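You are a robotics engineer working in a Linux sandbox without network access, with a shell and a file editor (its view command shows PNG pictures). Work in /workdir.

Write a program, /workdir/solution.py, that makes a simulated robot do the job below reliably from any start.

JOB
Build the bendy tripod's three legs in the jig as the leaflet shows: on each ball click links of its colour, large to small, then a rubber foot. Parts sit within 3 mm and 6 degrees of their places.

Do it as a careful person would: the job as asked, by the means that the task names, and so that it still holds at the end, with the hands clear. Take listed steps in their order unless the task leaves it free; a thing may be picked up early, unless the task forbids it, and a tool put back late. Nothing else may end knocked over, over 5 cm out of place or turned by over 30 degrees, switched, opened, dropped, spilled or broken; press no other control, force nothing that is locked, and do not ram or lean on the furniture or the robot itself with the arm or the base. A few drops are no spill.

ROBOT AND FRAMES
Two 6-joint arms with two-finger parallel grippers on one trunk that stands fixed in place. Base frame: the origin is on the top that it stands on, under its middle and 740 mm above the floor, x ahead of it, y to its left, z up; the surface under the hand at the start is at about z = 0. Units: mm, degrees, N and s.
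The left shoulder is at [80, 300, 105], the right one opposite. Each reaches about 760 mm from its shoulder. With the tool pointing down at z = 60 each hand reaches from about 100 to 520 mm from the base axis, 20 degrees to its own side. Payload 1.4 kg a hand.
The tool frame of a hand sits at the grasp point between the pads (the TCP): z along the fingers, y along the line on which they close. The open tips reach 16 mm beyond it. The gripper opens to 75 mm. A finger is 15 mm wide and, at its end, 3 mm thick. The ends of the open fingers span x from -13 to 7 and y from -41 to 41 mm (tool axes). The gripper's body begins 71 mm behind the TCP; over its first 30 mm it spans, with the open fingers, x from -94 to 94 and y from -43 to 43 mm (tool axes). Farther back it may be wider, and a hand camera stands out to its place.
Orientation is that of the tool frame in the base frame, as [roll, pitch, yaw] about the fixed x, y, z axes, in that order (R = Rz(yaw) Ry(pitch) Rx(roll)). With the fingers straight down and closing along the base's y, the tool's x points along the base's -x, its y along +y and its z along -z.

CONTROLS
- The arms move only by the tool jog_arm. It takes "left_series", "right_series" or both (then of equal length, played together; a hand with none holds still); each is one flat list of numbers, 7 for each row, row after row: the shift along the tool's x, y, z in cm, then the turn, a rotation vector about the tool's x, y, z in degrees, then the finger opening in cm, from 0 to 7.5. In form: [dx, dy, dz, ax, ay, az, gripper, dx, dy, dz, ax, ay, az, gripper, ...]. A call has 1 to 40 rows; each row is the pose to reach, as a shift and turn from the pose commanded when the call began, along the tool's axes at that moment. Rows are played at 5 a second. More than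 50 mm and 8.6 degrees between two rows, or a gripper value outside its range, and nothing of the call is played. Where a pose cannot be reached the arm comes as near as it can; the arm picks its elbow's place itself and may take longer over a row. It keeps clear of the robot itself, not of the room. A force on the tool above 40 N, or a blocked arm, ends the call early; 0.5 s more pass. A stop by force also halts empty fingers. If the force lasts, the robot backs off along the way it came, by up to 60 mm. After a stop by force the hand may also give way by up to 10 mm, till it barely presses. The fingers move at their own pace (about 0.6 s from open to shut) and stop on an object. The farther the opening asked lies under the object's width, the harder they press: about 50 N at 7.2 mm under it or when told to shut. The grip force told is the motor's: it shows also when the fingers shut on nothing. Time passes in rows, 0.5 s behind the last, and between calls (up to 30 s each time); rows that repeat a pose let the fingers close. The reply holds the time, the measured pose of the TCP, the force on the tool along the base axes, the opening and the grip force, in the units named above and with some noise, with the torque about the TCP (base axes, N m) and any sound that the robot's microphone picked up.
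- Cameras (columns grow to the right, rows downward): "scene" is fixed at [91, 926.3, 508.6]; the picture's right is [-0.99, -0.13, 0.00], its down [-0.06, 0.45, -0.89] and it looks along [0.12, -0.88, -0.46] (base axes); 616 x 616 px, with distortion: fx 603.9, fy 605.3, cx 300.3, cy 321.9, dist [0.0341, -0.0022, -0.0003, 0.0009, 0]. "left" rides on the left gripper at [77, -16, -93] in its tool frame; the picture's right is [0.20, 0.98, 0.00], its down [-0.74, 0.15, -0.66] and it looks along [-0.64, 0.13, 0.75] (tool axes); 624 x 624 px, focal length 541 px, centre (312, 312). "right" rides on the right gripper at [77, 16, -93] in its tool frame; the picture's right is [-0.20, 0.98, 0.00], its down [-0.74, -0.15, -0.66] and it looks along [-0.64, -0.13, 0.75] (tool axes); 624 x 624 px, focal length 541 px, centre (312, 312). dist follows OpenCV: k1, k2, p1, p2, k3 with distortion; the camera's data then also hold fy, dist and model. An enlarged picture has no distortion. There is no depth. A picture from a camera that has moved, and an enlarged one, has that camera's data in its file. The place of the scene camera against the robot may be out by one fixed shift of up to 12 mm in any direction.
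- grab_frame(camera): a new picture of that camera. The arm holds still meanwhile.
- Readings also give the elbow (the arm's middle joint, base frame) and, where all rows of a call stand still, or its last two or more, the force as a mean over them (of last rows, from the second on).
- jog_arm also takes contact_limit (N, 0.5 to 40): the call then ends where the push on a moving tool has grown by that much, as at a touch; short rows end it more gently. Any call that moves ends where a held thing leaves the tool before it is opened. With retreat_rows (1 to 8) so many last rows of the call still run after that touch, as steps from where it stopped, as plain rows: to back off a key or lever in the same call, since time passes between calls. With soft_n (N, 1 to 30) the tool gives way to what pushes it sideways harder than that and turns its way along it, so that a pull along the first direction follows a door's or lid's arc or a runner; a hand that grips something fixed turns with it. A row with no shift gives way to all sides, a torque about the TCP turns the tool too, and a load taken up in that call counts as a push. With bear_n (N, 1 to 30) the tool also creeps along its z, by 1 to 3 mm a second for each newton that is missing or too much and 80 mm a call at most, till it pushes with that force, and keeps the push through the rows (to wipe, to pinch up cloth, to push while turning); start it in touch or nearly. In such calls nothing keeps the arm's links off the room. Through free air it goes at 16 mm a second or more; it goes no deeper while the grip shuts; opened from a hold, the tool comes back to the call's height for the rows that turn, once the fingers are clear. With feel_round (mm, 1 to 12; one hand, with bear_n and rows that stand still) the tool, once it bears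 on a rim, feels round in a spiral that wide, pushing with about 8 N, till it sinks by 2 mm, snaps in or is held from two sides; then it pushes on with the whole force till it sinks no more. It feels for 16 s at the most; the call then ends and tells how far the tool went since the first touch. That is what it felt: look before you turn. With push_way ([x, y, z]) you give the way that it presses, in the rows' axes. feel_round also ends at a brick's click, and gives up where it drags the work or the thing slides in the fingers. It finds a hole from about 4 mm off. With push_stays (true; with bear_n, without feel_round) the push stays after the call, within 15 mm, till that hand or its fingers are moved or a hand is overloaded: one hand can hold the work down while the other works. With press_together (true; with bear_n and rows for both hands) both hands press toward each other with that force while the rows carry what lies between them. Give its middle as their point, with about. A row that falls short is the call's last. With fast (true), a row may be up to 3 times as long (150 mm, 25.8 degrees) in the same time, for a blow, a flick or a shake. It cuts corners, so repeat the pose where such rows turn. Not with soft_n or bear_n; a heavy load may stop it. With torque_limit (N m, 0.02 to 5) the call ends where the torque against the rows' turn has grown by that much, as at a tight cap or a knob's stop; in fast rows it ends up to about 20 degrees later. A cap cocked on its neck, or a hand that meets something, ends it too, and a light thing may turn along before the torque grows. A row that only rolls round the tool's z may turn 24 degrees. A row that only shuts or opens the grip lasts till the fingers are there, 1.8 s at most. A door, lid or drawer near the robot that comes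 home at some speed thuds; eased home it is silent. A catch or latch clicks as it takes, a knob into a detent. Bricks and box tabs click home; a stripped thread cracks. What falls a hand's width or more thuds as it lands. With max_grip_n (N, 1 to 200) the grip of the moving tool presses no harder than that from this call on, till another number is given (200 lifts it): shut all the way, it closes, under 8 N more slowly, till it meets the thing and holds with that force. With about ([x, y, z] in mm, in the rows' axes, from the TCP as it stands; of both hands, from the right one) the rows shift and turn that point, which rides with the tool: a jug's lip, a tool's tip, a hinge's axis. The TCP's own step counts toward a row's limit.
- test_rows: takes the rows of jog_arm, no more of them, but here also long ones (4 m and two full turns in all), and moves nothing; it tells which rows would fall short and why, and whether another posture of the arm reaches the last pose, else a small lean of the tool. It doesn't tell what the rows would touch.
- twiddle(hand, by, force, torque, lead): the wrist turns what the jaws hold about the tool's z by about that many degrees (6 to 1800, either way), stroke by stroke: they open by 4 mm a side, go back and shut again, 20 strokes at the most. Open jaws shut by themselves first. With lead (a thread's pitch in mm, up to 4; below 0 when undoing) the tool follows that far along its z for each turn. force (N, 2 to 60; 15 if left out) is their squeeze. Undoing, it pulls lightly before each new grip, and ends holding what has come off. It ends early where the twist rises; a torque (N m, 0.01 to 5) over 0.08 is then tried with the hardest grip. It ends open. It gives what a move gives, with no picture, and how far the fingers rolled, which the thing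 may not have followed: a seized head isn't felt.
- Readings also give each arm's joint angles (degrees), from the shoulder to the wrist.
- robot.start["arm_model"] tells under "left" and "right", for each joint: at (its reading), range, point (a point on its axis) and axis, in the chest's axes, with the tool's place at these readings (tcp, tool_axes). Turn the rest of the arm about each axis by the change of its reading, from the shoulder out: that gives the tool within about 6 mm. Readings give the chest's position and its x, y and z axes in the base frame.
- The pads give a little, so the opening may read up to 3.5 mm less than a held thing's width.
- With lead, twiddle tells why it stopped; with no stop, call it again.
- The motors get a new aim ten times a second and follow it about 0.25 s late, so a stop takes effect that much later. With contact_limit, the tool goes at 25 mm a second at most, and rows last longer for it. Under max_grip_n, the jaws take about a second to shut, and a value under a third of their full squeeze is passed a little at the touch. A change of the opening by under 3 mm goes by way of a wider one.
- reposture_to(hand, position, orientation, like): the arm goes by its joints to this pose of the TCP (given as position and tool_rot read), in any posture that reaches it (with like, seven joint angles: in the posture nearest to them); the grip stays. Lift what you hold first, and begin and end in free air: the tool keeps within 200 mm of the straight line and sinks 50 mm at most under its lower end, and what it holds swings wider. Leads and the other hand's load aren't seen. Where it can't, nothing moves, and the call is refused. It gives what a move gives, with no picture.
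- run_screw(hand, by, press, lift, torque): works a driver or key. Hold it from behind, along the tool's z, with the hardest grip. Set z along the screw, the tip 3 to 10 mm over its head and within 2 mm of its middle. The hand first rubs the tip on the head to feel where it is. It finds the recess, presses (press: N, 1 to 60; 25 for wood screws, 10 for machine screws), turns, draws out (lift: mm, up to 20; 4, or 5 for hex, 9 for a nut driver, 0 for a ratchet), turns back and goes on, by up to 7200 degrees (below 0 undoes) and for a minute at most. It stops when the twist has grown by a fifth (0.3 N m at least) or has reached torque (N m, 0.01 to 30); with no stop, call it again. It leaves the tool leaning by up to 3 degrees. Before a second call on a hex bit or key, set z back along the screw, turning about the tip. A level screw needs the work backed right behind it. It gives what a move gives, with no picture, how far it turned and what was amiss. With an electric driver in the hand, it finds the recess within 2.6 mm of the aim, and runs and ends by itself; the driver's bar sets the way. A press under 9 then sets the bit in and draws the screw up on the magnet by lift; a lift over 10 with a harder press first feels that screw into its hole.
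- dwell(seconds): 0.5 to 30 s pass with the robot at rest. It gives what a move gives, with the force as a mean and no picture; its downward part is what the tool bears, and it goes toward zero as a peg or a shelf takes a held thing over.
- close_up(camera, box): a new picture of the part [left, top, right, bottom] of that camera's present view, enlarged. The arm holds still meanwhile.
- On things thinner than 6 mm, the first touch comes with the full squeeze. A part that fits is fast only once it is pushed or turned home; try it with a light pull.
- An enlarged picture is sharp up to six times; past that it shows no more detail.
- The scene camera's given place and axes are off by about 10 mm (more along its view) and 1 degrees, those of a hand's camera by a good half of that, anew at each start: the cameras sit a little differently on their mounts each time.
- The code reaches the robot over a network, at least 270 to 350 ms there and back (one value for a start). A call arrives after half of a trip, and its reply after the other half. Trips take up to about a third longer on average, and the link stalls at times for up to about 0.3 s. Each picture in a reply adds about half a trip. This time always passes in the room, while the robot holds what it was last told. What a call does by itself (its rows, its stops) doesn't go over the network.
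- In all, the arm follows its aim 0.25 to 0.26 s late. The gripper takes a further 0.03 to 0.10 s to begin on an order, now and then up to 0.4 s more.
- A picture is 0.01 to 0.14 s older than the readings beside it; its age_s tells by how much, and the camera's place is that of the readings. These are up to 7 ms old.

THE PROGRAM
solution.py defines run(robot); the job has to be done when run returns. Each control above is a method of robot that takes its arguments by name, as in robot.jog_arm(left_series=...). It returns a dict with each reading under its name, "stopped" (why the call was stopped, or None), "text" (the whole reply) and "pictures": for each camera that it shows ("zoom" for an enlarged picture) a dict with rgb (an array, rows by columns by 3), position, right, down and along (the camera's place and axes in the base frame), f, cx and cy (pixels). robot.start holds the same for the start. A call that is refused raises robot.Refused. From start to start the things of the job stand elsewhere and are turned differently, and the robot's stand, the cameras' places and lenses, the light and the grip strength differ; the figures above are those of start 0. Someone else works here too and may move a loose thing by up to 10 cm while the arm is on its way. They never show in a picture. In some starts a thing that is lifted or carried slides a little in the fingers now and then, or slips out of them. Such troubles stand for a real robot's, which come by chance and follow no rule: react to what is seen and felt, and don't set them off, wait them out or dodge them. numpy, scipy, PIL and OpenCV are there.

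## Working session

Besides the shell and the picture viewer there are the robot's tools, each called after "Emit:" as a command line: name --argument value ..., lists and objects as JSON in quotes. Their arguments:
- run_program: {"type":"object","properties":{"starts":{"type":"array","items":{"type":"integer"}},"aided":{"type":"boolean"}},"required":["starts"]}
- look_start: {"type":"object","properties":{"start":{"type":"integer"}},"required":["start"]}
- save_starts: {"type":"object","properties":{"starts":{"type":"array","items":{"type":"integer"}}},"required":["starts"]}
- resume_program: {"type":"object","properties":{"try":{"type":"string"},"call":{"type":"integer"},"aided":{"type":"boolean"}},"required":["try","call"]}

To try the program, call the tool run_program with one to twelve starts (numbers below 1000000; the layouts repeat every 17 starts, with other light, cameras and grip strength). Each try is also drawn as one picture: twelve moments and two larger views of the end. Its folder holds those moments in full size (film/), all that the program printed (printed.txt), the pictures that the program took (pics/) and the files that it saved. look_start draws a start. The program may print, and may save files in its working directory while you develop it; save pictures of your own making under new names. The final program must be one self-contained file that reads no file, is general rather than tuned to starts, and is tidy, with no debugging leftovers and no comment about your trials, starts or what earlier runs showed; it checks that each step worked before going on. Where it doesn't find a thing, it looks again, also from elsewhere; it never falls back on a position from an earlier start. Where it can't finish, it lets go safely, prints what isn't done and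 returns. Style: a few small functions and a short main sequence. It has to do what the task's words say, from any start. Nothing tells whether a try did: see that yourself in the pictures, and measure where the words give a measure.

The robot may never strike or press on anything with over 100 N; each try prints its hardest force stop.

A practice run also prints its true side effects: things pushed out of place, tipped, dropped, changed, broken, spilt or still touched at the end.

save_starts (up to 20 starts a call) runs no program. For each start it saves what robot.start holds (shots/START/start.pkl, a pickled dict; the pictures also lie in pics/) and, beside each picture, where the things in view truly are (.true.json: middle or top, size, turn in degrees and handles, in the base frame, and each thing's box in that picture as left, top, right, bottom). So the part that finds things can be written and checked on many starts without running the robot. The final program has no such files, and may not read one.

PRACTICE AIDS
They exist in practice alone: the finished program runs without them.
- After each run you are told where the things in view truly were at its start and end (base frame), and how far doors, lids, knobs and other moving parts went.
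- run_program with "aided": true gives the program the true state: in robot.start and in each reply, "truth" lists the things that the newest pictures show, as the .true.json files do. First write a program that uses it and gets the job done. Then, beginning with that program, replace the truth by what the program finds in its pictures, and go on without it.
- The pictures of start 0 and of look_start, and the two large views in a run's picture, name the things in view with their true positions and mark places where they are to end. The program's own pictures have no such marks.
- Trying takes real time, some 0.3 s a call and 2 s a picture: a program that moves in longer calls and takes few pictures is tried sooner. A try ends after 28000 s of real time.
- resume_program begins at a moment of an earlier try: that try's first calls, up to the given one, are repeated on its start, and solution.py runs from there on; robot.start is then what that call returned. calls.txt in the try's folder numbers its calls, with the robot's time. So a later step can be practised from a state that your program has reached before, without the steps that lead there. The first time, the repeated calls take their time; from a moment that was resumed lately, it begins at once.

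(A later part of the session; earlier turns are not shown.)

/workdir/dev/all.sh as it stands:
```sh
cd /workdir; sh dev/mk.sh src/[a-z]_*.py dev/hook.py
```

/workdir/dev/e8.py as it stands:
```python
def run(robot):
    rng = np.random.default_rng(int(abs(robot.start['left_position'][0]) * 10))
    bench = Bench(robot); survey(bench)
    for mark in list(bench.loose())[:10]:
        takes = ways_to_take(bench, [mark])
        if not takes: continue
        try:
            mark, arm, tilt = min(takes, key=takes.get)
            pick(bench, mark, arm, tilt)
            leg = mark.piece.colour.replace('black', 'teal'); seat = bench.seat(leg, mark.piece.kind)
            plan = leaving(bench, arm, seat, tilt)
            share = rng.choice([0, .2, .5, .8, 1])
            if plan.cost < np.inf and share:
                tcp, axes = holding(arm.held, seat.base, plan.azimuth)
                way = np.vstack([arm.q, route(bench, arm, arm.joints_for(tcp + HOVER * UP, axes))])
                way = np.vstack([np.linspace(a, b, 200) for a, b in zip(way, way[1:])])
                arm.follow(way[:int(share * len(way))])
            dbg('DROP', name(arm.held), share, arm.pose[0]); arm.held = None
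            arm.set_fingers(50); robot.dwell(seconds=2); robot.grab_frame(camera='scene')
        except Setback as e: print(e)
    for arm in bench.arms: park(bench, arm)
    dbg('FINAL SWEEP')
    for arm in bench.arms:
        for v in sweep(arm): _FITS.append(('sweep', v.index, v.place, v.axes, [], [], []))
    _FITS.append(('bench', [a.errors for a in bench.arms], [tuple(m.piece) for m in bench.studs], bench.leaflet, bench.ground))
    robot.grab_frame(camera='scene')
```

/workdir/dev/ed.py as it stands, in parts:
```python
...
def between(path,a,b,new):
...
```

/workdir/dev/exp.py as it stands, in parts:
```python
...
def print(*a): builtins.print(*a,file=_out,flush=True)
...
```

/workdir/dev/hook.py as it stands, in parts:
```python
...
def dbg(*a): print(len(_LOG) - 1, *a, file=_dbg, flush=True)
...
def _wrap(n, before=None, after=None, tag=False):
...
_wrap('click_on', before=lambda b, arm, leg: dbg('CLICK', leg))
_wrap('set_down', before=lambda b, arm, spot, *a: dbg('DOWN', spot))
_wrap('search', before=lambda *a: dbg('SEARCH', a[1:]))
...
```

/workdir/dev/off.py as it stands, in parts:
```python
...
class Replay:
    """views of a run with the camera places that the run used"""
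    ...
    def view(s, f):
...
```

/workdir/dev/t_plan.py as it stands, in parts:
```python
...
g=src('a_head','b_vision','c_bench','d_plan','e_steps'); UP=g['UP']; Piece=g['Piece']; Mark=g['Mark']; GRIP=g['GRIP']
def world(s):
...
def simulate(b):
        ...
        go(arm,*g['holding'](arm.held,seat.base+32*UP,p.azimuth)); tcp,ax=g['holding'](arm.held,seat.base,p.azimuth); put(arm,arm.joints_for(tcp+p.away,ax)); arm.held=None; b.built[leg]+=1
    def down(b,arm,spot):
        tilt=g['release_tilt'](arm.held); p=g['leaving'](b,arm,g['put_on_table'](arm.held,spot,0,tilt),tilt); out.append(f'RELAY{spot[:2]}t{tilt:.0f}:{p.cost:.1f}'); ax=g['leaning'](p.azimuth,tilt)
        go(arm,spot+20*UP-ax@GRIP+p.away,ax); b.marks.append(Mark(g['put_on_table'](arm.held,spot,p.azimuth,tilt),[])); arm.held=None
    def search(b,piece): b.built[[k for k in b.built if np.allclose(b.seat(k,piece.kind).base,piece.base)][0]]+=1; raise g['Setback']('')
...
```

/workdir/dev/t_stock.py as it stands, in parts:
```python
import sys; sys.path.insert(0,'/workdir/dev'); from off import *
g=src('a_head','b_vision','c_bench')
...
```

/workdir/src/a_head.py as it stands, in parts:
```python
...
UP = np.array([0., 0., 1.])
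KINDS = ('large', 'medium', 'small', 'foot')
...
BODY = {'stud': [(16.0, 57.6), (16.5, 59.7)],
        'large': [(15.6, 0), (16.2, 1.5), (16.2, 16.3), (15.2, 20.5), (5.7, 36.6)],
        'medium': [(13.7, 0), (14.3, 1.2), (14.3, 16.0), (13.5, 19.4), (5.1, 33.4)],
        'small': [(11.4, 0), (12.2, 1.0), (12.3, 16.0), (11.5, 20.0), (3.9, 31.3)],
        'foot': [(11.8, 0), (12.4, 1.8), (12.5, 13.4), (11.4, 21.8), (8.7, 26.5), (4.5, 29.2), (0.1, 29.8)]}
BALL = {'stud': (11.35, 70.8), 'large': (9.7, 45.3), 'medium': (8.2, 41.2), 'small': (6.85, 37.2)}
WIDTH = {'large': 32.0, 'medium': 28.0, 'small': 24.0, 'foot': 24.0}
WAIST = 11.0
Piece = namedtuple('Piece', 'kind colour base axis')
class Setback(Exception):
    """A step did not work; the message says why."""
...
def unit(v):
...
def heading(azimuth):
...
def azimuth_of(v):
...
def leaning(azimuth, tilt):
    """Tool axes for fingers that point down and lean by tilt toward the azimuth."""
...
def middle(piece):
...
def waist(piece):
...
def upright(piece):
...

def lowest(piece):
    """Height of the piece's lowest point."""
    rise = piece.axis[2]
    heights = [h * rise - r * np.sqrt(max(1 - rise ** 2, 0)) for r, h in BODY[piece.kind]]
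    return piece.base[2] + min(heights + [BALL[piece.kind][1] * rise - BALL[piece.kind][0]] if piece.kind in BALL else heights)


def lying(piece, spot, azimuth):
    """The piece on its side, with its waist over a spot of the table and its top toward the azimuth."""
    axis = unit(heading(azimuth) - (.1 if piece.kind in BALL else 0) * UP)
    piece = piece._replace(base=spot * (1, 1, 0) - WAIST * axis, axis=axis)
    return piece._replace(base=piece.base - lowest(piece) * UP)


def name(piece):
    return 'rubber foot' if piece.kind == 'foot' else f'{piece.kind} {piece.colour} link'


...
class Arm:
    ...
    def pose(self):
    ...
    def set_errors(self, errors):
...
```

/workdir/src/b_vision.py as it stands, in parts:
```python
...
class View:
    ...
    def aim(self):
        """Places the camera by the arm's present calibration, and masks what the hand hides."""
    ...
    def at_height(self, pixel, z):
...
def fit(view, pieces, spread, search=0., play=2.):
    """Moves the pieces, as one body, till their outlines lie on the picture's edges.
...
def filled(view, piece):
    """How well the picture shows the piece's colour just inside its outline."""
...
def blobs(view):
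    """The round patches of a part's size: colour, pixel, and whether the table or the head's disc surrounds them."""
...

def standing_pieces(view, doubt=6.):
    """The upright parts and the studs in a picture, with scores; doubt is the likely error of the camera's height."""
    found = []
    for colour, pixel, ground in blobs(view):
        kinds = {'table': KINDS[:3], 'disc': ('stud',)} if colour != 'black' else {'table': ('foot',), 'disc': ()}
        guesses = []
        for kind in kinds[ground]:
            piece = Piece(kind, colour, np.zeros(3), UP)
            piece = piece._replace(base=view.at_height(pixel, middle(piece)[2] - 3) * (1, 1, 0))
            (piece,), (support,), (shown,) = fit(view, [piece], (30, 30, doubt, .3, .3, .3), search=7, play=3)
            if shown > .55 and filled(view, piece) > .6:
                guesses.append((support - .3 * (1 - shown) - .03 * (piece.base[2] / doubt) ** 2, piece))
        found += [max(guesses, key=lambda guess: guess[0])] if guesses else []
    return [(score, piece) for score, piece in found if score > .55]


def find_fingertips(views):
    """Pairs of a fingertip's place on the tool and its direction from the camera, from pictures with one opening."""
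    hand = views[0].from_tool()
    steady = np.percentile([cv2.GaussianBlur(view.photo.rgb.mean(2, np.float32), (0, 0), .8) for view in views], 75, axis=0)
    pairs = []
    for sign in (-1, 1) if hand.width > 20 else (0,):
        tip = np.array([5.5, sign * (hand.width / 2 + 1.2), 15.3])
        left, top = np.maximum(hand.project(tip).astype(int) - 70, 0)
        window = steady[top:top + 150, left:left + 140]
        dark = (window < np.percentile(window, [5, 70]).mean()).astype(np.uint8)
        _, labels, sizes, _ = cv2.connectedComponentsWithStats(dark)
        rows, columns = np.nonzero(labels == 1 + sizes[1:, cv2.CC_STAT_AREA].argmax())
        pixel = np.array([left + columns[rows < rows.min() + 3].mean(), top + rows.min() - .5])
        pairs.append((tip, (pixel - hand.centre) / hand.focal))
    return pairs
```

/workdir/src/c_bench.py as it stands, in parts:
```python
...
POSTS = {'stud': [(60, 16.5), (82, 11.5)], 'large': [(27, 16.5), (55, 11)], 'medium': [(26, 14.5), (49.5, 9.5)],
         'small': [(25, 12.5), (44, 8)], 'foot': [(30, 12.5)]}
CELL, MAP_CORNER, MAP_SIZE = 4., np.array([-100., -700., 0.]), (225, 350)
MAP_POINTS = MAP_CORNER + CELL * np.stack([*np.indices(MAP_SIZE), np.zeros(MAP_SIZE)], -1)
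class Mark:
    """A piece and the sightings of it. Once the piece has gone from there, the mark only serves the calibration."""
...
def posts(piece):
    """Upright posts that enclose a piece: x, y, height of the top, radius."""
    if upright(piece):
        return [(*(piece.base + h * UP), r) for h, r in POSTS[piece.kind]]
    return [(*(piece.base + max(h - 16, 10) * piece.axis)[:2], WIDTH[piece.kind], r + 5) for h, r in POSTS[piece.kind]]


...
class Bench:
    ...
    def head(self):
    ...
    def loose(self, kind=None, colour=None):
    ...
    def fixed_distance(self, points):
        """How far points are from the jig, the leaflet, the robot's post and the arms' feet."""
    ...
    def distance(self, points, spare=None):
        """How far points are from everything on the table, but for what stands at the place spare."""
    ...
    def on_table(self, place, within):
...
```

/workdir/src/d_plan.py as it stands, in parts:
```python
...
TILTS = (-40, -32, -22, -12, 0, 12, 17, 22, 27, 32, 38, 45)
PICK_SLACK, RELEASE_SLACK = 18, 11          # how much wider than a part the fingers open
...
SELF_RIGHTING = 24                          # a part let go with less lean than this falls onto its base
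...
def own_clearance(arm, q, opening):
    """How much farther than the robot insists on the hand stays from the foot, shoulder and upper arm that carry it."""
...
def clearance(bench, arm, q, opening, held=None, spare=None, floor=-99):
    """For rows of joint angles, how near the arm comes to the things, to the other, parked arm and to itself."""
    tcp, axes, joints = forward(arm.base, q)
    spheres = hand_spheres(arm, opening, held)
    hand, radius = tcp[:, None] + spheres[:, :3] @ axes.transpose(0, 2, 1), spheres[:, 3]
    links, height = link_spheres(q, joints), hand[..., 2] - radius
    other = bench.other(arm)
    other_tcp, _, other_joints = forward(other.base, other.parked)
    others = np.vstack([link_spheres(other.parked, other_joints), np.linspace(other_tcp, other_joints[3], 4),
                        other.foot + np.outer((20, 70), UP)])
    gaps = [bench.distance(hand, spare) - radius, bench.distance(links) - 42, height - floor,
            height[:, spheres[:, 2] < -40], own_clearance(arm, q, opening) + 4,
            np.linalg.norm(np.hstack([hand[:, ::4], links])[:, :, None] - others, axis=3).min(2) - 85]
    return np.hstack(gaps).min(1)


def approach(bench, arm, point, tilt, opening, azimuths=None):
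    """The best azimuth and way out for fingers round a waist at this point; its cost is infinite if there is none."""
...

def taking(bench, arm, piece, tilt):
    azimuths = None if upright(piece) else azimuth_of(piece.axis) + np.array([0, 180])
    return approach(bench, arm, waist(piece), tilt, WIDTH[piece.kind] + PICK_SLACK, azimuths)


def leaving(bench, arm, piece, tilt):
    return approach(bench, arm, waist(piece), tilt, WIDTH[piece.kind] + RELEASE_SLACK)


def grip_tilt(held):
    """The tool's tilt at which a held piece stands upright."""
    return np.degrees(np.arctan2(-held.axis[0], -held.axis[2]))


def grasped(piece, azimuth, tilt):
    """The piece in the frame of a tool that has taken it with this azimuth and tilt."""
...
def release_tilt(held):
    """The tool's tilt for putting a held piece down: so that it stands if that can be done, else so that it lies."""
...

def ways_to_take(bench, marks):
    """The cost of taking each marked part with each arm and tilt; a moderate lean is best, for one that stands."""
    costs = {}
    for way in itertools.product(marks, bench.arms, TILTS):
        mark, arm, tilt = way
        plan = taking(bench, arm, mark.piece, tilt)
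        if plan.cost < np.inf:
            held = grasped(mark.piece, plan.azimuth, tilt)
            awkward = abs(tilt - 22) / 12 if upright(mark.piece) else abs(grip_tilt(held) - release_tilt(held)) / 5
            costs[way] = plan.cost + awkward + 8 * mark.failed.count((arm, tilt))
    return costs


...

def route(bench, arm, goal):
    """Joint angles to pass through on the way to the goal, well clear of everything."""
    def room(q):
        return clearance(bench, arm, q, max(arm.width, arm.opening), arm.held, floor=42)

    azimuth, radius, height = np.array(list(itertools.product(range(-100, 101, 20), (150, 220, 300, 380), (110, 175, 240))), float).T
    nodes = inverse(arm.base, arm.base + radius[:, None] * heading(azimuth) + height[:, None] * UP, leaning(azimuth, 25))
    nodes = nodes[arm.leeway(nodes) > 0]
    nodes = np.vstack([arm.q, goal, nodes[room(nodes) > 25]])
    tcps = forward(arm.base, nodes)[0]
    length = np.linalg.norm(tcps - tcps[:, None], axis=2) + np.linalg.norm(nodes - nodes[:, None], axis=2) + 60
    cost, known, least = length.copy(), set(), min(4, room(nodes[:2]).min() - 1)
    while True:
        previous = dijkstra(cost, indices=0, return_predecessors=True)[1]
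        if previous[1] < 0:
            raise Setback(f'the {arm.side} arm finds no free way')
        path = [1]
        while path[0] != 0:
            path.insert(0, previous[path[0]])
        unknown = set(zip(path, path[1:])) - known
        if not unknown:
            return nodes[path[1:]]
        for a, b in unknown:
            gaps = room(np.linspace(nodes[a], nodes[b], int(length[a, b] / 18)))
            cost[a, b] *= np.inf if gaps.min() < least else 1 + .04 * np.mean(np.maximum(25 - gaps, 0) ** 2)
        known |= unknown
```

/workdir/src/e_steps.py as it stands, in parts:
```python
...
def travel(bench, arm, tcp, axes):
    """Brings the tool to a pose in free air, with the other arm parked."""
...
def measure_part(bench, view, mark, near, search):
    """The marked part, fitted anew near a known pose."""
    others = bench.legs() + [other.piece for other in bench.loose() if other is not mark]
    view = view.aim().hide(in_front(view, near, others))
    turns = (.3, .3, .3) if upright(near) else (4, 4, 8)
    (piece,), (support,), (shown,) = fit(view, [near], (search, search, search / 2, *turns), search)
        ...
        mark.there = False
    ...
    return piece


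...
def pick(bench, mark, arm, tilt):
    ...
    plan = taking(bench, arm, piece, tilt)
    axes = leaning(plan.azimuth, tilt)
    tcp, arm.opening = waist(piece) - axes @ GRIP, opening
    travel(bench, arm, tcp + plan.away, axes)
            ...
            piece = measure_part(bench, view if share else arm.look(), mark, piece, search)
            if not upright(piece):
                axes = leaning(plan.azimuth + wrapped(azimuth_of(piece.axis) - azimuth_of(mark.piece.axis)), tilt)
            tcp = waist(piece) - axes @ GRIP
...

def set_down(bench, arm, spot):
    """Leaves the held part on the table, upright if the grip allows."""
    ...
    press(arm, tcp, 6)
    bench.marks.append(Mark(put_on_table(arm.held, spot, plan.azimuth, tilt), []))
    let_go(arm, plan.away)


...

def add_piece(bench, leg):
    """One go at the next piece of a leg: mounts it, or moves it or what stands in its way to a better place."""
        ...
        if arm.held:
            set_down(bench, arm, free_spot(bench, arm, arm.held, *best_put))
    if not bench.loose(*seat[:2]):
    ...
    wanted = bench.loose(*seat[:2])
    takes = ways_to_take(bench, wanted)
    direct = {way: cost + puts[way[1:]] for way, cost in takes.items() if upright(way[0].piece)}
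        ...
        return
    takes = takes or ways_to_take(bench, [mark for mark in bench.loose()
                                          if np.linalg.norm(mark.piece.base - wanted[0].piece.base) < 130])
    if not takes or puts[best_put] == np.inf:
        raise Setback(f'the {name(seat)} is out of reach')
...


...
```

```bash
cd /workdir && python3 - <<'EOF'
import sys; sys.path.insert(0,'dev'); from ed import *
between('src/a_head.py','def lying(piece','def name(','''def resting(piece, spot, axis):
    """The piece on the table with its waist over a spot."""
    piece = piece._replace(base=spot * (1, 1, 0) - WAIST * axis, axis=axis)
    return piece._replace(base=piece.base - lowest(piece) * UP)


def lying(piece, spot, azimuth):
    """The piece on its side, with its top toward the azimuth."""
    return resting(piece, spot, unit(heading(azimuth) - (.25 if piece.kind in BALL else 0) * UP))


''')
sub('src/a_head.py','''def lowest(piece):
    """Height of the piece's lowest point."""
    rise = piece.axis[2]
    heights = [h * rise - r * np.sqrt(max(1 - rise ** 2, 0)) for r, h in BODY[piece.kind]]
    return piece.base[2] + min(heights + [BALL[piece.kind][1] * rise - BALL[piece.kind][0]] if piece.kind in BALL else heights)
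''','''def on_its_side(piece):
    return abs(piece.axis[2]) < .8


def lowest(piece):
    """Height of the piece's lowest point."""
    rise, level = piece.axis[2], np.hypot(*piece.axis[:2])
    radius, height = BALL.get(piece.kind, (0, 0))
    return piece.base[2] + min(height * rise - radius, *(h * rise - r * level for r, h in BODY[piece.kind]))
''')
sub('src/c_bench.py',"    return [(*(piece.base + max(h - 16, 10) * piece.axis)[:2], WIDTH[piece.kind], r + 5) for h, r in POSTS[piece.kind]]",
"    return [(*(piece.base + max(h - 13, 11) * piece.axis + (r + 2) * UP), r + 3) for h, r in POSTS[piece.kind]]")
sub('src/d_plan.py',"azimuths = None if upright(piece) else azimuth_of(piece.axis) + np.array([0, 180])","azimuths = azimuth_of(piece.axis) + np.array([0, 180]) if on_its_side(piece) else None",
 "own_clearance(arm, q, opening) + 4","own_clearance(arm, q, opening) + 1")
sub('src/e_steps.py',"            if not upright(piece):\n","            if on_its_side(piece):\n","turns = (.3, .3, .3) if upright(near) else (4, 4, 8)","turns = (2, 2, 8) if on_its_side(near) else (.3, .3, .3)")
EOF
cat > dev/t_lying.py <<'EOF'
import sys; sys.path.insert(0,'/workdir/dev'); from t_plan import *
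ok=0; N=list(range(int(sys.argv[1]),int(sys.argv[2])))
for n in N:
    rng=np.random.default_rng(n); b=world(n%17); level=rng.integers(4); leg=rng.choice(list(b.built))
    for k in b.built: b.built[k]=level
    b.marks=[m for m in b.marks if g['KINDS'].index(m.piece.kind)>=level]
    seat=b.seat(leg,g['KINDS'][level]); c=b.loose(*seat[:2])
    if not c: continue
    for m in c: m.there=False
    while True:
        u=rng.uniform(0,1); spot=u*c[0].piece.base+(1-u)*b.head[0]+rng.normal(0,70,3)*(1,1,0)
        if b.distance(spot)>30 and b.on_table(spot,8).all(): break
    az=rng.uniform(-180,180); p=g['lying'](seat,spot,az) if n%8 else g['resting'](seat,spot,-UP); b.marks.append(Mark(p,[])); out=simulate(b); t0=time.time()
    for go in range(6):
        try: g['add_piece'](b,leg)
        except g['Setback'] as e: out.append('!!'+str(e)); break
        if b.built[leg]>level: ok+=1; break
    print(n,round(time.time()-t0),'OK ' if b.built[leg]>level else 'BAD',spot[:2],round(az),f'd{b.fixed_distance(spot):.0f}',re.sub(r' v\d/\d\d+','',' '.join(out))[:230],flush=True)
print(ok,len(N))
EOF
export OMP_NUM_THREADS=1; python3 dev/t_lying.py 0 20 > /tmp/a.txt & python3 dev/t_lying.py 20 40 > /tmp/b.txt; wait; cat /tmp/a.txt /tmp/b.txt
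```

```text
0 16 OK  [430.5  83.8] 157 d47 |fb_LY R45 0:0.0 RELAY[260. -76.]t-40:5.8 |fb_LY R-32 -92:3.2 RELAY[260. -52.]t45:1.3 |fb L32 0:0.0 >0:0.0
1 36 OK  [222.4 100. ] -35 d67 |mt_LY L22 17:0.1 RELAY[308. 356.]t31:0.0 |mt_LY L-12 8:0.0 RELAY[188.  92.]t-3:0.6 |mt_LY R12 12:0.1 RELAY[ 380. -388.]t3:0.0 |mt_LY R45 0:0.0 RELAY[ 140. -148.]t-40:8.3 v2/8 |mt L22 -15:0.1 >0:0.0
2 7 OK  [ 264.7 -267. ] 82 d194 |fb_LY R-32 76:3.2 RELAY[ 380. -220.]t45:1.3 |fb R27 0:0.0 >0:0.0
3 15 OK  [184.6  23.7] -139 d53 |fb_LY R45 -27:5.3 RELAY[140. -76.]t-40:6.6 |fb L22 0:0.0 >0:0.6
4 54 BAD [369.9 -54.4] -44 d90 |sw_LY R-12 -84:2.7 RELAY[ 284. -196.]t-3:0.0 |sw_LY R-12 0:0.0 RELAY[ 284. -196.]t-3:0.0 |sw_LY R-12 0:0.0 RELAY[ 284. -196.]t-3:0.0 |sw_LY R-12 0:0.0 RELAY[ 284. -196.]t-3:0.0 |sw_LY R-12 0:0.0 RELAY[ 284. -196.]t-3:0.0 |sw_LY R
5 26 OK  [ 304.4 -290.3] -42 d191 |sw_LY R-12 -46:0.8 RELAY[ 188. -124.]t-3:0.8 |sw_LY L12 -8:0.0 RELAY[332. 140.]t3:0.0 |sw_LY L45 0:0.3 RELAY[308. 260.]t-40:6.6 |sw L22 0:0.0 >0:0.0
7 1 BAD [ 137.2 -226. ] -122 d177 !!the rubber foot is out of reach
8 55 BAD [276.5 267.4] -39 d166 |so_LY R45 0:0.0 RELAY[ 404. -388.]t-40:5.7 |so_LY R-22 84:2.7 RELAY[ 332. -412.]t-13:0.8 |so_LY R-12 -47:0.8 RELAY[ 284. -388.]t-3:0.0 |so_LY R-12 0:0.0 RELAY[ 284. -388.]t-3:0.0 |so_LY R-12 0:0.0 RELAY[ 284. -388.]t-3:0.0 |so_LY
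9 18 OK  [113.9 110. ] 150 d62 |mw_LY L45 42:0.8 RELAY[260. 452.]t-40:6.6 |mw L22 0:0.0 >0:0.0
10 24 OK  [ 297.  -198.6] 91 d126 |fb_LY R0 70:1.9 RELAY[ 260. -196.]t-5:0.0 |fb_LY R-12 0:0.0 RELAY[ 284. -172.]t-17:0.8 |fb_LY R-22 -47:2.7 RELAY[ 356. -196.]t45:1.3 |fb R27 0:0.0 >0:0.0
11 19 OK  [160.5  32.6] -134 d66 |lo_LY R12 -26:0.3 RELAY[140.  20.]t3:0.0 |lo_LY R45 0:0.0 RELAY[ 284. -412.]t-40:6.6 |lo R22 0:0.0 >0:0.1
12 19 OK  [214.1 -14.1] 129 d43 |so_LY L0 12:0.1 RELAY[356. 380.]t-9:0.2 |so_LY L45 -22:0.5 RELAY[284. 404.]t-40:6.6 |so L22 0:0.0 >0:0.0
13 17 OK  [ 354.6 -130.7] 161 d135 |fb_LY L45 36:1.1 RELAY[308. 356.]t-40:6.7 |fb L27 0:0.0 >0:0.0
14 62 BAD [179.  53.] 17 d53 |lw_LY R0 -55:3.4 RELAY[ 260. -172.]t9:0.0 |lw_LY R-12 0:0.0 RELAY[ 260. -172.]t-3:0.0 |lw_LY R-12 0:0.0 RELAY[ 260. -172.]t-3:0.0 |lw_LY R-12 0:0.0 RELAY[ 260. -172.]t-3:0.0 |lw_LY R-12 0:0.0 RELAY[ 260. -172.]t-3:0.0 |lw_LY R-12
15 15 OK  [213.  140.2] 159 d37 |fb_LY L45 24:0.9 RELAY[308. 332.]t-40:6.6 |fb L27 0:0.0 >0:0.0
16 31 OK  [422.   30.3] -172 d56 |st_LY R45 0:0.0 RELAY[284. -76.]t-40:6.3 |st_LY L12 30:0.3 RELAY[140.  68.]t21:0.0 |st_LY R45 30:0.7 RELAY[140. -76.]t-40:6.6 |st L22 0:0.0 >0:0.0
17 15 OK  [245.9  30.8] -41 d96 |sw_LY R45 77:2.8 RELAY[140. -76.]t-40:6.6 |sw L22 0:0.0 >0:0.0
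18 26 OK  [ 369.9 -210.2] 23 d86 |fb_LY R0 7:0.0 RELAY[ 284. -220.]t-5:0.0 |fb_LY R-12 0:0.0 RELAY[ 284. -220.]t-17:0.6 |fb_LY R-22 -39:2.3 RELAY[140. -28.]t45:1.3 |fb L27 0:0.0 >0:0.0
19 21 OK  [ 207.2 -393.8] 79 d321 |st_LY R-22 -66:1.9 RELAY[ 284. -460.]t-31:2.6 |st_LY R45 73:2.9 RELAY[ 140. -148.]t-40:6.5 |st L22 -8:0.1 >0:0.0
15 20
20 16 OK  [325.6  45.7] -154 d54 |fb_LY R45 -25:1.2 RELAY[140. -76.]t-40:6.6 |fb L22 0:0.0 >0:0.6
21 16 OK  [ 361.1 -117.4] 63 d147 |mw_LY L45 -61:3.5 RELAY[308. 236.]t-40:6.7 |mw L22 0:0.0 >0:0.0
22 13 OK  [ 173.1 -146.5] 176 d91 |fb_LY R45 -55:2.0 RELAY[ 140. -148.]t-40:6.5 |fb L27 0:0.0 >0:0.0
23 16 OK  [ 171.7 -158.6] 127 d146 |lw_LY L12 23:0.2 RELAY[380. 380.]t3:0.0 |lw_LY L45 -0:0.0 RELAY[140.  92.]t-40:10.4 |lw R22 0:0.0 >0:0.1
24 21 OK  [ 185.  -116.6] 25 d60 |mo_LY L45 0:0.0 RELAY[284. 188.]t-40:3.9 |mo_LY R45 -9:0.0 RELAY[ 164. -172.]t-40:7.1 |mo L22 22:0.2 >0:0.0
25 15 OK  [ 241.8 -179.3] -110 d106 |so_LY R45 34:0.8 RELAY[ 308. -364.]t-40:6.7 |so R22 0:0.0 >0:0.0
26 14 OK  [344.  190.2] 17 d62 |fb_LY L-12 40:6.9 RELAY[284. 380.]t-17:0.6 |fb_LY L-22 -39:2.3 RELAY[356. 428.]t45:1.3 |fb L38 0:0.0 >0:0.0
27 20 OK  [182.9 157.5] 147 d132 |lw_LY L12 15:0.1 RELAY[356. 452.]t3:0.0 |lw_LY L45 -0:0.0 RELAY[284. 404.]t-40:6.6 |lw L22 0:0.0 >0:0.1
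28 15 OK  [204.4 -76.2] -61 d105 |sw_LY R45 59:1.8 RELAY[ 140. -124.]t-40:7.1 |sw L22 0:0.0 >0:0.0
29 15 OK  [ 247.2 -112. ] -173 d139 |fb_LY R45 -36:1.2 RELAY[164. -76.]t-40:6.6 |fb L27 0:0.0 >0:0.0
30 59 BAD [245.9 332.5] 33 d199 |lo_LY L-12 24:0.2 RELAY[308. 428.]t-3:0.0 |lo_LY L0 0:0.0 RELAY[308. 428.]t9:0.0 |lo_LY L0 0:0.0 RELAY[308. 428.]t9:0.0 |lo_LY L0 0:0.0 RELAY[308. 428.]t9:0.0 |lo_LY L0 0:0.0 RELAY[308. 428.]t9:0.0 |lo_LY L0 0:0.0 RELAY[308. 428.
31 20 OK  [378.5 158.6] -104 d47 |sw_LY L-22 98:4.0 RELAY[308. 428.]t-31:2.7 |sw_LY L45 -73:2.6 RELAY[284. 428.]t-40:6.8 |sw L22 0:0.0 >0:0.0
32 24 OK  [372.5  27.6] -15 d61 |fb_LY R45 0:0.0 RELAY[164.  44.]t-40:6.3 |fb_LY L45 42:1.4 RELAY[308. 332.]t-40:6.6 |fb L27 0:0.0 >0:0.0
33 13 OK  [249.2 -66.8] -57 d94 |fb_LY R45 70:2.7 RELAY[140. -76.]t-40:6.6 |fb L22 0:0.0 >0:0.5
34 5 BAD [174.3 253.2] 167 d56 |fb L0 38:0.6 RELAY[236. 500.]t0:0.0 !!the large orange link is out of reach
35 13 OK  [179.3 -24.3] 113 d47 |lt_LY L45 2:0.0 RELAY[164. 164.]t-40:6.6 |lt R22 -15:0.1 >0:0.1
36 14 OK  [301.2 113.5] 154 d80 |mo_LY L45 11:0.8 RELAY[308. 260.]t-40:6.6 |mo L22 0:0.0 >0:0.0
37 11 BAD [137.6 206.4] -133 d45 |so L22 22:0.2 RELAY[332. 260.]t22:0.0 |fb L0 38:0.6 RELAY[308. 524.]t0:0.0 !!the large white link is out of reach
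38 60 BAD [315.7 175.9] -6 d43 |lt_LY L22 21:3.9 RELAY[308. 236.]t31:0.0 |lt_LY L0 0:0.0 RELAY[284. 236.]t9:0.0 |lt_LY L-12 0:0.0 RELAY[284. 236.]t-3:0.0 |lt_LY L-12 0:0.0 RELAY[284. 236.]t-3:0.0 |lt_LY L-12 0:0.0 RELAY[284. 236.]t-3:0.0 |lt_LY L-12 0:0.0 RELAY
39 19 OK  [ 251.9 -305.2] 105 d232 |fb_LY L45 -3:0.6 RELAY[236. 140.]t-40:6.6 |fb R27 0:0.0 >0:0.0
16 20
```

```bash
cd /workdir && python3 - <<'EOF'
import sys; sys.path.insert(0,'dev'); from ed import *
between('src/d_plan.py','def taking(','def grip_tilt(','''def taking(bench, arm, piece, tilt):
    """A part on its side is taken along its axis, or a little askew."""
    opening = WIDTH[piece.kind] + PICK_SLACK
    if not on_its_side(piece):
        return approach(bench, arm, waist(piece), tilt, opening)
    square, askew = (approach(bench, arm, waist(piece), tilt, opening, azimuth_of(piece.axis) + np.array(turns))
                     for turns in ([0, 180], [-18, 18, 162, 198]))
    return square if square.cost <= askew.cost + 4 else askew._replace(cost=askew.cost + 4)


def leaving(bench, arm, piece, tilt, azimuths=None):
    return approach(bench, arm, waist(piece), tilt, WIDTH[piece.kind] + RELEASE_SLACK, azimuths)


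''')
between('src/d_plan.py','def ways_to_take(','def route(','''def ways_to_take(bench, marks, arms, tilts=TILTS):
    """The cost of taking each marked part with each arm and tilt; a moderate lean is best, for one that stands."""
    costs = {}
    for way in itertools.product(marks, arms, tilts):
        mark, arm, tilt = way
        plan = taking(bench, arm, mark.piece, tilt)
        if plan.cost < np.inf:
            held = grasped(mark.piece, plan.azimuth, tilt)
            awkward = abs(tilt - 22) / 12 if upright(mark.piece) else abs(grip_tilt(held) - release_tilt(held)) / 5
            costs[way] = plan.cost + awkward + 8 * mark.failed.count((arm, tilt))
    return costs


def put_on_table(held, spot, azimuth):
    """A held piece as it comes to rest when let go over a spot."""
    lean = grip_tilt(held) - release_tilt(held)
    return resting(held, spot, UP) if abs(lean) < SELF_RIGHTING else lying(held, spot, azimuth + 180 * (lean < 0))


def free_spot(bench, arm, taker, next_tilt):
    """A roomy place for the held piece, and the approach to it, so that the taker can go on with the next tilt.

    A piece that cannot be stood up yet is laid so that it can at the next go.
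    """
    held, tilt = arm.held, release_tilt(arm.held)
    stands = abs(grip_tilt(held) - tilt) < SELF_RIGHTING
    taker, next_tilt = (taker, next_tilt) if stands else (arm, TILTS[-1])
    bare = cv2.distanceTransform((bench.ground > 0).astype(np.uint8), cv2.DIST_L2, 5) * CELL
    spots = MAP_POINTS[::6, ::6][bare[::6, ::6] > 35]
    spots = spots[bench.distance(spots) > 45]
    merit = np.minimum(bench.distance(spots), 90) - .03 * np.linalg.norm(spots - arm.pose[0], axis=1)
    for each, lean in ((arm, tilt), (taker, next_tilt)):
        merit -= .4 * np.maximum(abs(np.linalg.norm(spots - each.base, axis=1) - 275 - 2.2 * lean) - 60, 0)
    options = []
    for rank, spot in enumerate(spots[np.argsort(-merit)[:80]]):
        if options and min(options)[0] < rank / 4:
            break
        for azimuths in [None] if stands else azimuth_of(spot - arm.base) + np.array([[-95], [-60], [0], [60], [95]]):
            plan = leaving(bench, arm, put_on_table(held, spot, 0), tilt, azimuths)
            if plan.cost < np.inf:
                onward = ways_to_take(bench, [Mark(put_on_table(held, spot, plan.azimuth), [])], [taker], [next_tilt])
                options.append((plan.cost + min(onward.values(), default=40) + rank / 10, len(options), spot, plan))
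    if not options:
        raise Setback(f'there is no free place for the {name(held)}')
    return min(options)[2:]


''')
between('src/e_steps.py','def set_down(','    axes = leaning(plan.azimuth, tilt)\n    travel(bench, arm, spot','''def set_down(bench, arm, taker, next_tilt):
    """Leaves the held part on the table, upright if the grip allows."""
    (spot, plan), tilt = free_spot(bench, arm, taker, next_tilt), release_tilt(arm.held)
''')
sub('src/e_steps.py',"put_on_table(arm.held, spot, plan.azimuth, tilt)","put_on_table(arm.held, spot, plan.azimuth)",
 "set_down(bench, arm, free_spot(bench, arm, arm.held, *best_put))","set_down(bench, arm, *best_put)",
 "ways_to_take(bench, wanted)","ways_to_take(bench, wanted, bench.arms)",
 """    takes = takes or ways_to_take(bench, [mark for mark in bench.loose()
                                          if np.linalg.norm(mark.piece.base - wanted[0].piece.base) < 130])
""","""    around = [mark for mark in bench.loose() if np.linalg.norm(mark.piece.base - wanted[0].piece.base) < 130]
    takes = takes or ways_to_take(bench, around, bench.arms)
""")
between('dev/t_plan.py','    def down(','        go(arm,spot','''    def down(b,arm,*a):
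        tilt=g['release_tilt'](arm.held); spot,p=g['free_spot'](b,arm,*a); out.append(f'RELAY{spot[:2]}t{tilt:.0f}:{p.cost:.1f}'); ax=g['leaning'](p.azimuth,tilt)
''')
sub('dev/t_plan.py',"spot,p.azimuth,tilt)","spot,p.azimuth)")
sub('dev/hook.py',"_wrap('set_down', before=lambda b, arm, spot, *a: dbg('DOWN', spot))","_wrap('free_spot', after=lambda r, b, arm, *a: dbg('DOWN', r, 'tilt', grip_tilt(arm.held), release_tilt(arm.held)))")
sub('dev/e8.py',"ways_to_take(bench, [mark])","ways_to_take(bench, [mark], bench.arms)")
EOF
export OMP_NUM_THREADS=1; python3 dev/t_lying.py 0 30 > /tmp/a.txt & python3 dev/t_lying.py 30 60 > /tmp/b.txt; wait; cat /tmp/a.txt /tmp/b.txt | awk '{n=gsub(/RELAY/,"RELAY"); if ($3!="OK" || n>2) print; else printf "%s:%ss:%d ", $1,$2,n}'
```

```text
0:18s:2 1:27s:2 2:6s:1 3:11s:1 4:10s:1 5:23s:2 7:20s:2 8:22s:2 9:16s:1 10:22s:2 11:15s:1 12:15s:1 13:13s:1 14:27s:2 15:10s:1 16:24s:2 17:13s:1 18:25s:2 19:12s:1 20:13s:1 21:11s:1 22:11s:1 23:12s:1 24:19s:2 25:11s:1 26:17s:2 27:18s:1 28:13s:1 29:12s:1 29 30
30:29s:2 31:12s:1 32 36 OK  [372.5  27.6] -15 d61 |fb_LY R45 0:0.0 RELAY[ 308. -340.]t-40:6.1 |fb_LY R22 88:2.9 RELAY[ 404. -436.]t17:3.6 |fb_LY R38 83:2.9 RELAY[ 140. -100.]t-40:6.6 |fb L27 0:0.0 >0:0.0
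33:11s:1 34:16s:2 35:10s:1 36:10s:1 37:26s:2 38:28s:2 39:15s:1 40:20s:2 41:9s:1 42:18s:1 43:15s:1 45:5s:1 46:14s:1 47:16s:1 48:24s:2 49:12s:1 50:27s:2 51:23s:2 52:11s:1 53:5s:1 54:13s:1 55:27s:2 56:17s:2 57:12s:1 58 7 BAD [364.8  27.6] -177 d33 |st R-12 -82:5.2 RELAY[ 332. -316.]t-12:0.0 !!the small orange link is out of reach
59:11s:1 28 30
```

```bash
cd /workdir && python3 - <<'EOF'
import sys; sys.path.insert(0,'dev'); from ed import *
between('src/b_vision.py','def standing_pieces(','def find_fingertips(','''def postures(view, pixel, piece, fallen):
    """The piece standing where a pixel shows it and, if it may have fallen, upside down and on its side."""
    yield piece._replace(base=view.at_height(pixel, middle(piece)[2] - 3) * (1, 1, 0))
    if fallen:
        inverted = resting(piece, piece.base, -UP)
        yield resting(piece, view.at_height(pixel, waist(inverted)[2] - 2), -UP)
        for azimuth in range(0, 360, 30):
            yield lying(piece, view.at_height(pixel, WIDTH[piece.kind] / 2), azimuth)


def freedom(piece, shift, lift):
    """The likely errors in the pose of a piece that rests on the table."""
    return (shift, shift, lift, *((1, 1, 12) if on_its_side(piece) else (.3, .3, .3)))


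def find_pieces(view, fallen=()):
    """The parts and the studs in a picture, with scores; fallen names the kinds and colours that need not stand."""
    found = []
    for colour, pixel, ground in blobs(view):
        kinds = {'table': KINDS[:3], 'disc': ('stud',)} if colour != 'black' else {'table': ('foot',), 'disc': ()}
        guesses = []
        for kind in kinds[ground]:
            for guess in postures(view, pixel, Piece(kind, colour, np.zeros(3), UP), (kind, colour) in fallen):
                (piece,), (support,), (shown,) = fit(view, [guess], freedom(guess, 30, 6), search=7, play=3)
                if shown > .55 and filled(view, piece) > .6:
                    lift = piece.base[2] - guess.base[2]
                    guesses.append((support - .3 * (1 - shown) - (lift / 35) ** 2 - .03 * (not upright(piece)), piece))
        found += [max(guesses, key=lambda guess: guess[0])] if guesses else []
    return [(score, piece) for score, piece in found if score > .55]


''')
sub('src/c_bench.py','standing_pieces','find_pieces')
EOF
cat > dev/t_fallen.py <<'EOF'
import sys; sys.path.insert(0,'/workdir/dev'); from off import *
import collections
g=src('a_head','b_vision','c_bench'); ALL={(k,c) for k in g['KINDS'] for c in ('orange','teal','white','black')}; res=[]
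for run in sys.argv[1:]:
    R=Replay(g,run); S=[f for f in R.F if f[0]=='sweep']; B=[f for f in R.F if f[0]=='bench'][0]
    for a,e in zip(R.arms.values(),B[1]): a.set_errors(e)
    T={}
    for n,k,r in R.L[S[0][1]:]:
        for t in r.get('truth') or []:
            if 'link' in t['name'] or 'foot' in t['name']: T[t['name'],round(t['centre'][0]/8),round(t['centre'][1]/8)]=t
    t0=time.time(); per=collections.defaultdict(list)
    for f in S:
        v=R.raw(f[1]).aim()
        for sc,p in g['find_pieces'](v,ALL):
            if p.kind=='stud': continue
            c=p.base+p.axis*{'large':27,'medium':25,'small':22,'foot':15}[p.kind]; k=min(T,key=lambda k:np.linalg.norm(np.array(T[k]['centre'])-c)); t=T[k]; d=np.linalg.norm(np.array(t['centre'])-c)
            tl=np.degrees(np.arccos(p.axis[2])); dist=np.linalg.norm(p.base-v.place)
            good=t['name']==g['name'](p) and abs(tl-t['tilt'])<30 and d<20
            per[k if d<35 else ('none',0,0)].append((sc,dist,good,f"{'' if good else '!'+p.kind[0]+p.colour[0]+str(round(tl))+'_'}{sc*100:.0f}@{dist/10:.0f}"+(f"/{g['azimuth_of'](p.axis):.0f}" if 50<tl<130 else ''),f[1]))
    print('==',run,round(time.time()-t0),'s')
    for k in [*T,('none',0,0)]:
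        if k[0]=='none' or T[k]['tilt'] or any(not x[2] for x in per[k]): print(' ',k[0],k in T and (T[k]['centre'],T[k]['tilt']),*[x[3] for x in sorted(per[k],reverse=True)],flush=True)
EOF
export OMP_NUM_THREADS=1; python3 dev/t_fallen.py runs/022_start4{0,1,2} > /tmp/a.txt & python3 dev/t_fallen.py runs/022_start4{3,4,5} > /tmp/b.txt; wait; cat /tmp/a.txt /tmp/b.txt
```

```text
== runs/022_start40 176 s
  large orange link ([317.0, 136.0, 14.0], 103) 95@41/115 95@50/115 93@57/115 91@49/115 91@49/116 90@52/114 86@60/114 85@46/116 !so104_67@46/-21 !so104_61@59/-65
  medium orange link ([394.0, 171.0, 13.0], 104) 97@61/65 93@47/65 93@50/66 92@45/65 92@66/65 92@43/65 92@53/66 69@57/37
  large teal link ([325.0, -176.0, 14.0], 103) 97@46/99 91@42/98 85@56/98 85@42/98 82@51/98 80@61/98 !mt104_78@63/99 !mt104_64@50/94 !mt104_58@48/93 !st0_58@53
  medium teal link ([145.0, -152.0, 13.0], 104) 90@41/128 89@55/128 87@48/128 86@45/128 85@56/128 85@40/128 84@56/128 83@48/128 !st0_57@54 !st104_55@41/-61
  large white link ([117.0, -13.0, 27.0], 0) 90@49 !mw180_83@38 81@49 79@43 76@51 74@51 !mw180_74@46 71@51
  medium white link ([83.0, 64.0, 13.0], 104) 88@47/-83 88@45/-81 86@45/-82 86@39/-83 84@53/-83 74@50/-82 71@47/-81 !sw104_58@52/119
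  small white link ([196.0, 128.0, 22.0], 0) !sw104_92@54/50 89@57 88@51 88@42 85@46 84@58 84@49
  none False !sw0_74@51 !sw104_67@49/-89 !mw0_64@60 !sw180_64@49 !so180_63@54 !sw104_63@45/4 !sw180_63@55 !so104_61@61/-115 !mw104_60@59/85 !sw0_60@42 !sw0_59@48 !sw0_59@50 !sw0_59@56 !sw104_58@60/7 !mw104_58@59/113 !lw0_58@52 !sw104_57@58/1 !so104_56@50/4 !sw104_56@48/-144 !sw104_56@47/-96 !sw104_55@51/69
== runs/022_start41 144 s
  medium teal link ([199.0, 171.0, 13.0], 104) 96@45/177 96@47/177 92@42/177 89@56/177 88@49/177 87@50/177 85@50/177 80@56/177 !st104_79@58/177
  small teal link ([363.0, -19.0, 22.0], 0) 100@54 98@46 92@56 87@54 86@56 84@53 83@51 77@48 !so104_55@59/-5
  rubber foot ([147.0, 236.0, 15.0], 180) !fb0_99@61 !fb0_97@47 97@47 !fb90_97@59/-113 !fb0_91@43 !fb0_88@43
  large white link ([188.0, 4.0, 27.0], 0) 87@50 86@52 86@43 84@43 81@51 79@51 76@47 76@44 !mw0_75@50 !mw0_73@51 72@47
  rubber foot ([274.0, 182.0, 12.0], 91) 97@53/-113 97@41/-112 97@62/-113 96@61/-113 96@59/-113 96@50/-113 96@48/-113 96@46/-113 89@45/-113 88@48/-111 86@42/-112
  none False !sw104_75@75/33 !sw0_69@50 !sw0_63@55 !sw0_63@47 !so180_62@47 !sw0_62@51 !sw0_61@45 !mw0_59@49 !sw0_59@53 !sw0_58@44
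== runs/022_start42 159 s
  large orange link ([298.0, 171.0, 27.0], 0) 100@62 100@54 100@50 100@60 100@46 99@48 93@62 81@42 !mo180_78@44
  small orange link ([433.0, 16.0, 11.0], 105) 88@56/-109 87@58/-106 87@54/-108 86@56/-107 81@56/-107 80@58/-107 75@47/-104 56@62/-110
  medium teal link ([444.0, 90.0, 13.0], 104) 90@53/-76 78@66/-75 !st104_72@61/-78 68@59/-67 !st180_67@51 62@45/-85 !st104_60@54/58 !st104_59@47/86
  rubber foot ([451.0, -292.0, 13.0], 90) 96@75/1 96@74/2 96@44/3 95@57/3 95@52/3 95@50/3 95@52/3
  large white link ([292.0, 229.0, 27.0], 0) 98@46 90@50 84@64 83@49 !mw180_80@36 74@56 !lw104_74@62/57 70@62 69@42
  medium white link ([164.0, -82.0, 13.0], 104) 96@47/22 95@46/23 93@38/23 91@43/23 89@52/23 87@51/23 87@44/22 86@40/23 81@53/23 65@52/-119 !sw0_61@48 !mw0_56@50
  small white link ([385.0, -89.0, 22.0], 0) 95@45 93@59 92@54 89@53 84@58 78@52 78@55 !sw104_77@54/-39 72@64 60@56
  none False !so180_70@46 !sw0_67@46 !sw0_65@48 !lw104_65@70/-61 !lw104_63@66/-30 !so104_63@58/-30 !sw104_63@46/85 !so180_62@54 !sw0_60@51 !sw180_59@39 !mw0_59@49 !sw0_58@45 !so180_58@55 !sw0_58@54 !sw0_56@53
== runs/022_start43 139 s
  medium orange link ([202.0, 303.0, 13.0], 104) 97@41/-175 97@45/-175 94@64/-174 93@65/-174 88@49/-175
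  large teal link ([385.0, 92.0, 14.0], 103) 96@61/-48 78@47/-47 73@51/-47 70@56/-42 !mt104_69@53/-39 !mt104_63@60/-54 !st104_60@53/-61 !st104_58@61/139 !st0_55@54 !st0_55@45
  medium teal link ([-31.0, 170.0, 13.0], 104) 93@53/95 83@40/95
  large white link ([415.0, 479.0, 27.0], 0) 88@54 !lw104_81@55/50 76@51 67@47
  medium white link ([222.0, -76.0, 25.0], 0) 89@42 88@45 87@48 86@47 85@50 83@41 80@55 !mw104_79@53/-39 75@54 61@51
  small white link ([239.0, 258.0, 22.0], 0) 93@62 91@47 89@49 88@63 73@51 !sw180_67@38 !sw104_65@62/63
  none False !sw0_67@50 !so104_67@60/155 !sw104_63@58/139 !sw0_63@55 !mw104_62@47/-177 !sw104_61@61/89 !sw0_58@48 !lw104_57@40/-2 !sw0_56@48 !sw180_56@40
== runs/022_start44 143 s
  large orange link ([449.0, 53.0, 14.0], 103) 93@49/168 78@56/168 !so104_78@58/23 !so104_76@55/8 !mo104_71@57/54 71@66/159 70@58/162 !mo104_69@59/160 !so104_67@57/-2 !so180_60@53 !so104_56@58/4
  medium orange link ([335.0, -261.0, 25.0], 0) 100@49 100@41 100@42 99@52 97@68 92@68 87@60 !so104_60@63/-57 !so0_60@47
  large teal link ([575.0, -221.0, 14.0], 103) 92@59/157 89@57/157 89@65/157 82@54/158 71@74/149 !st104_63@57/-27 !st180_62@59 !st104_58@78/-29
  rubber foot ([464.0, -109.0, 13.0], 90) 97@55/78 97@62/79 97@56/78 97@47/79 97@54/78 96@68/81 92@60/76
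  large white link ([212.0, 257.0, 27.0], 0) 93@42 89@62 87@63 86@48 !mw180_83@41 !sw180_72@46
  small white link ([246.0, 170.0, 22.0], 0) 99@41 94@48 92@44 !sw104_92@56/73 !sw104_89@58/56 86@49 83@51 80@58
  rubber foot ([128.0, -82.0, 13.0], 90) 97@53/50 97@53/51 97@46/50 97@45/51 97@50/51 97@47/50 96@40/50
  none False !sw104_74@77/34 !so180_71@46 !sw104_68@58/34 !sw0_67@49 !sw0_67@50 !sw0_67@54 !so180_67@55 !mw104_66@58/89 !mw104_65@58/32 !mw0_65@60 !sw0_65@54 !mo104_65@56/-57 !sw0_64@46 !sw104_63@57/4 !mw0_62@56 !sw0_62@50 !so104_59@56/56 !mw0_59@46 !sw104_58@46/90 !sw0_57@60 !mw104_57@57/5 !sw104_56@58/93 !sw180_56@46 !sw0_56@51 !sw0_55@47
== runs/022_start45 150 s
  medium orange link ([334.0, -242.0, 25.0], 0) 100@43 100@54 100@51 100@68 100@48 100@44 94@68 92@65 !mo104_88@58/-52
  rubber foot ([117.0, -68.0, 13.0], 90) 97@49/39 97@49/39 97@53/40 97@47/39 97@41/38 97@50/40 97@53/40 96@45/40 87@42/38
  large teal link ([233.0, 2.0, 14.0], 103) 79@51/139 !st180_73@51 !mt104_70@43/60 !mt0_68@46 !st104_68@51/52 !st180_67@45 !st104_66@48/150 !mt180_64@50 !st104_64@45/20 !st104_59@48/-32 !st104_58@45/1 56@53/-27 !st104_56@51/-5
  small teal link ([97.0, 105.0, 11.0], 105) 95@40/-101 92@54/-101 92@52/-101 91@55/-101 89@47/-101 88@46/-102 87@47/-101
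  large white link ([310.0, 336.0, 27.0], 0) 93@73 92@42 88@73 87@51 87@45 87@49 !mw180_82@45
  medium white link ([223.0, -214.0, 13.0], 104) 91@41/141 91@48/141 90@49/141 86@40/141 85@45/141 82@62/141 82@61/142 82@63/141 74@44/141 73@55/140
  small white link ([201.0, 24.0, 22.0], 180) 88@43 87@49 85@49 85@47 84@51 83@40 82@42 81@45 78@41 74@42
  large orange link ([289.0, 96.0, 73.0], 103)
  medium teal link ([155.0, 218.0, 13.0], 104) 96@46/-155 90@60/-154 89@49/-155 87@61/-155 87@61/-155 86@42/-155 !mt0_62@43 !st104_55@59/34
  none False !sw104_73@76/28 !sw0_71@42 !sw180_69@47 !sw104_68@58/-5 !sw104_66@58/91 !sw0_65@51 !sw180_65@46 !lw0_63@60 !sw104_63@48/-86 !fb90_62@62/-118 !sw104_61@48/149 !lw104_59@49/-84 !sw104_59@58/-31 !mw104_59@72/-63 !lw104_56@52/-87 !sw0_55@60
```

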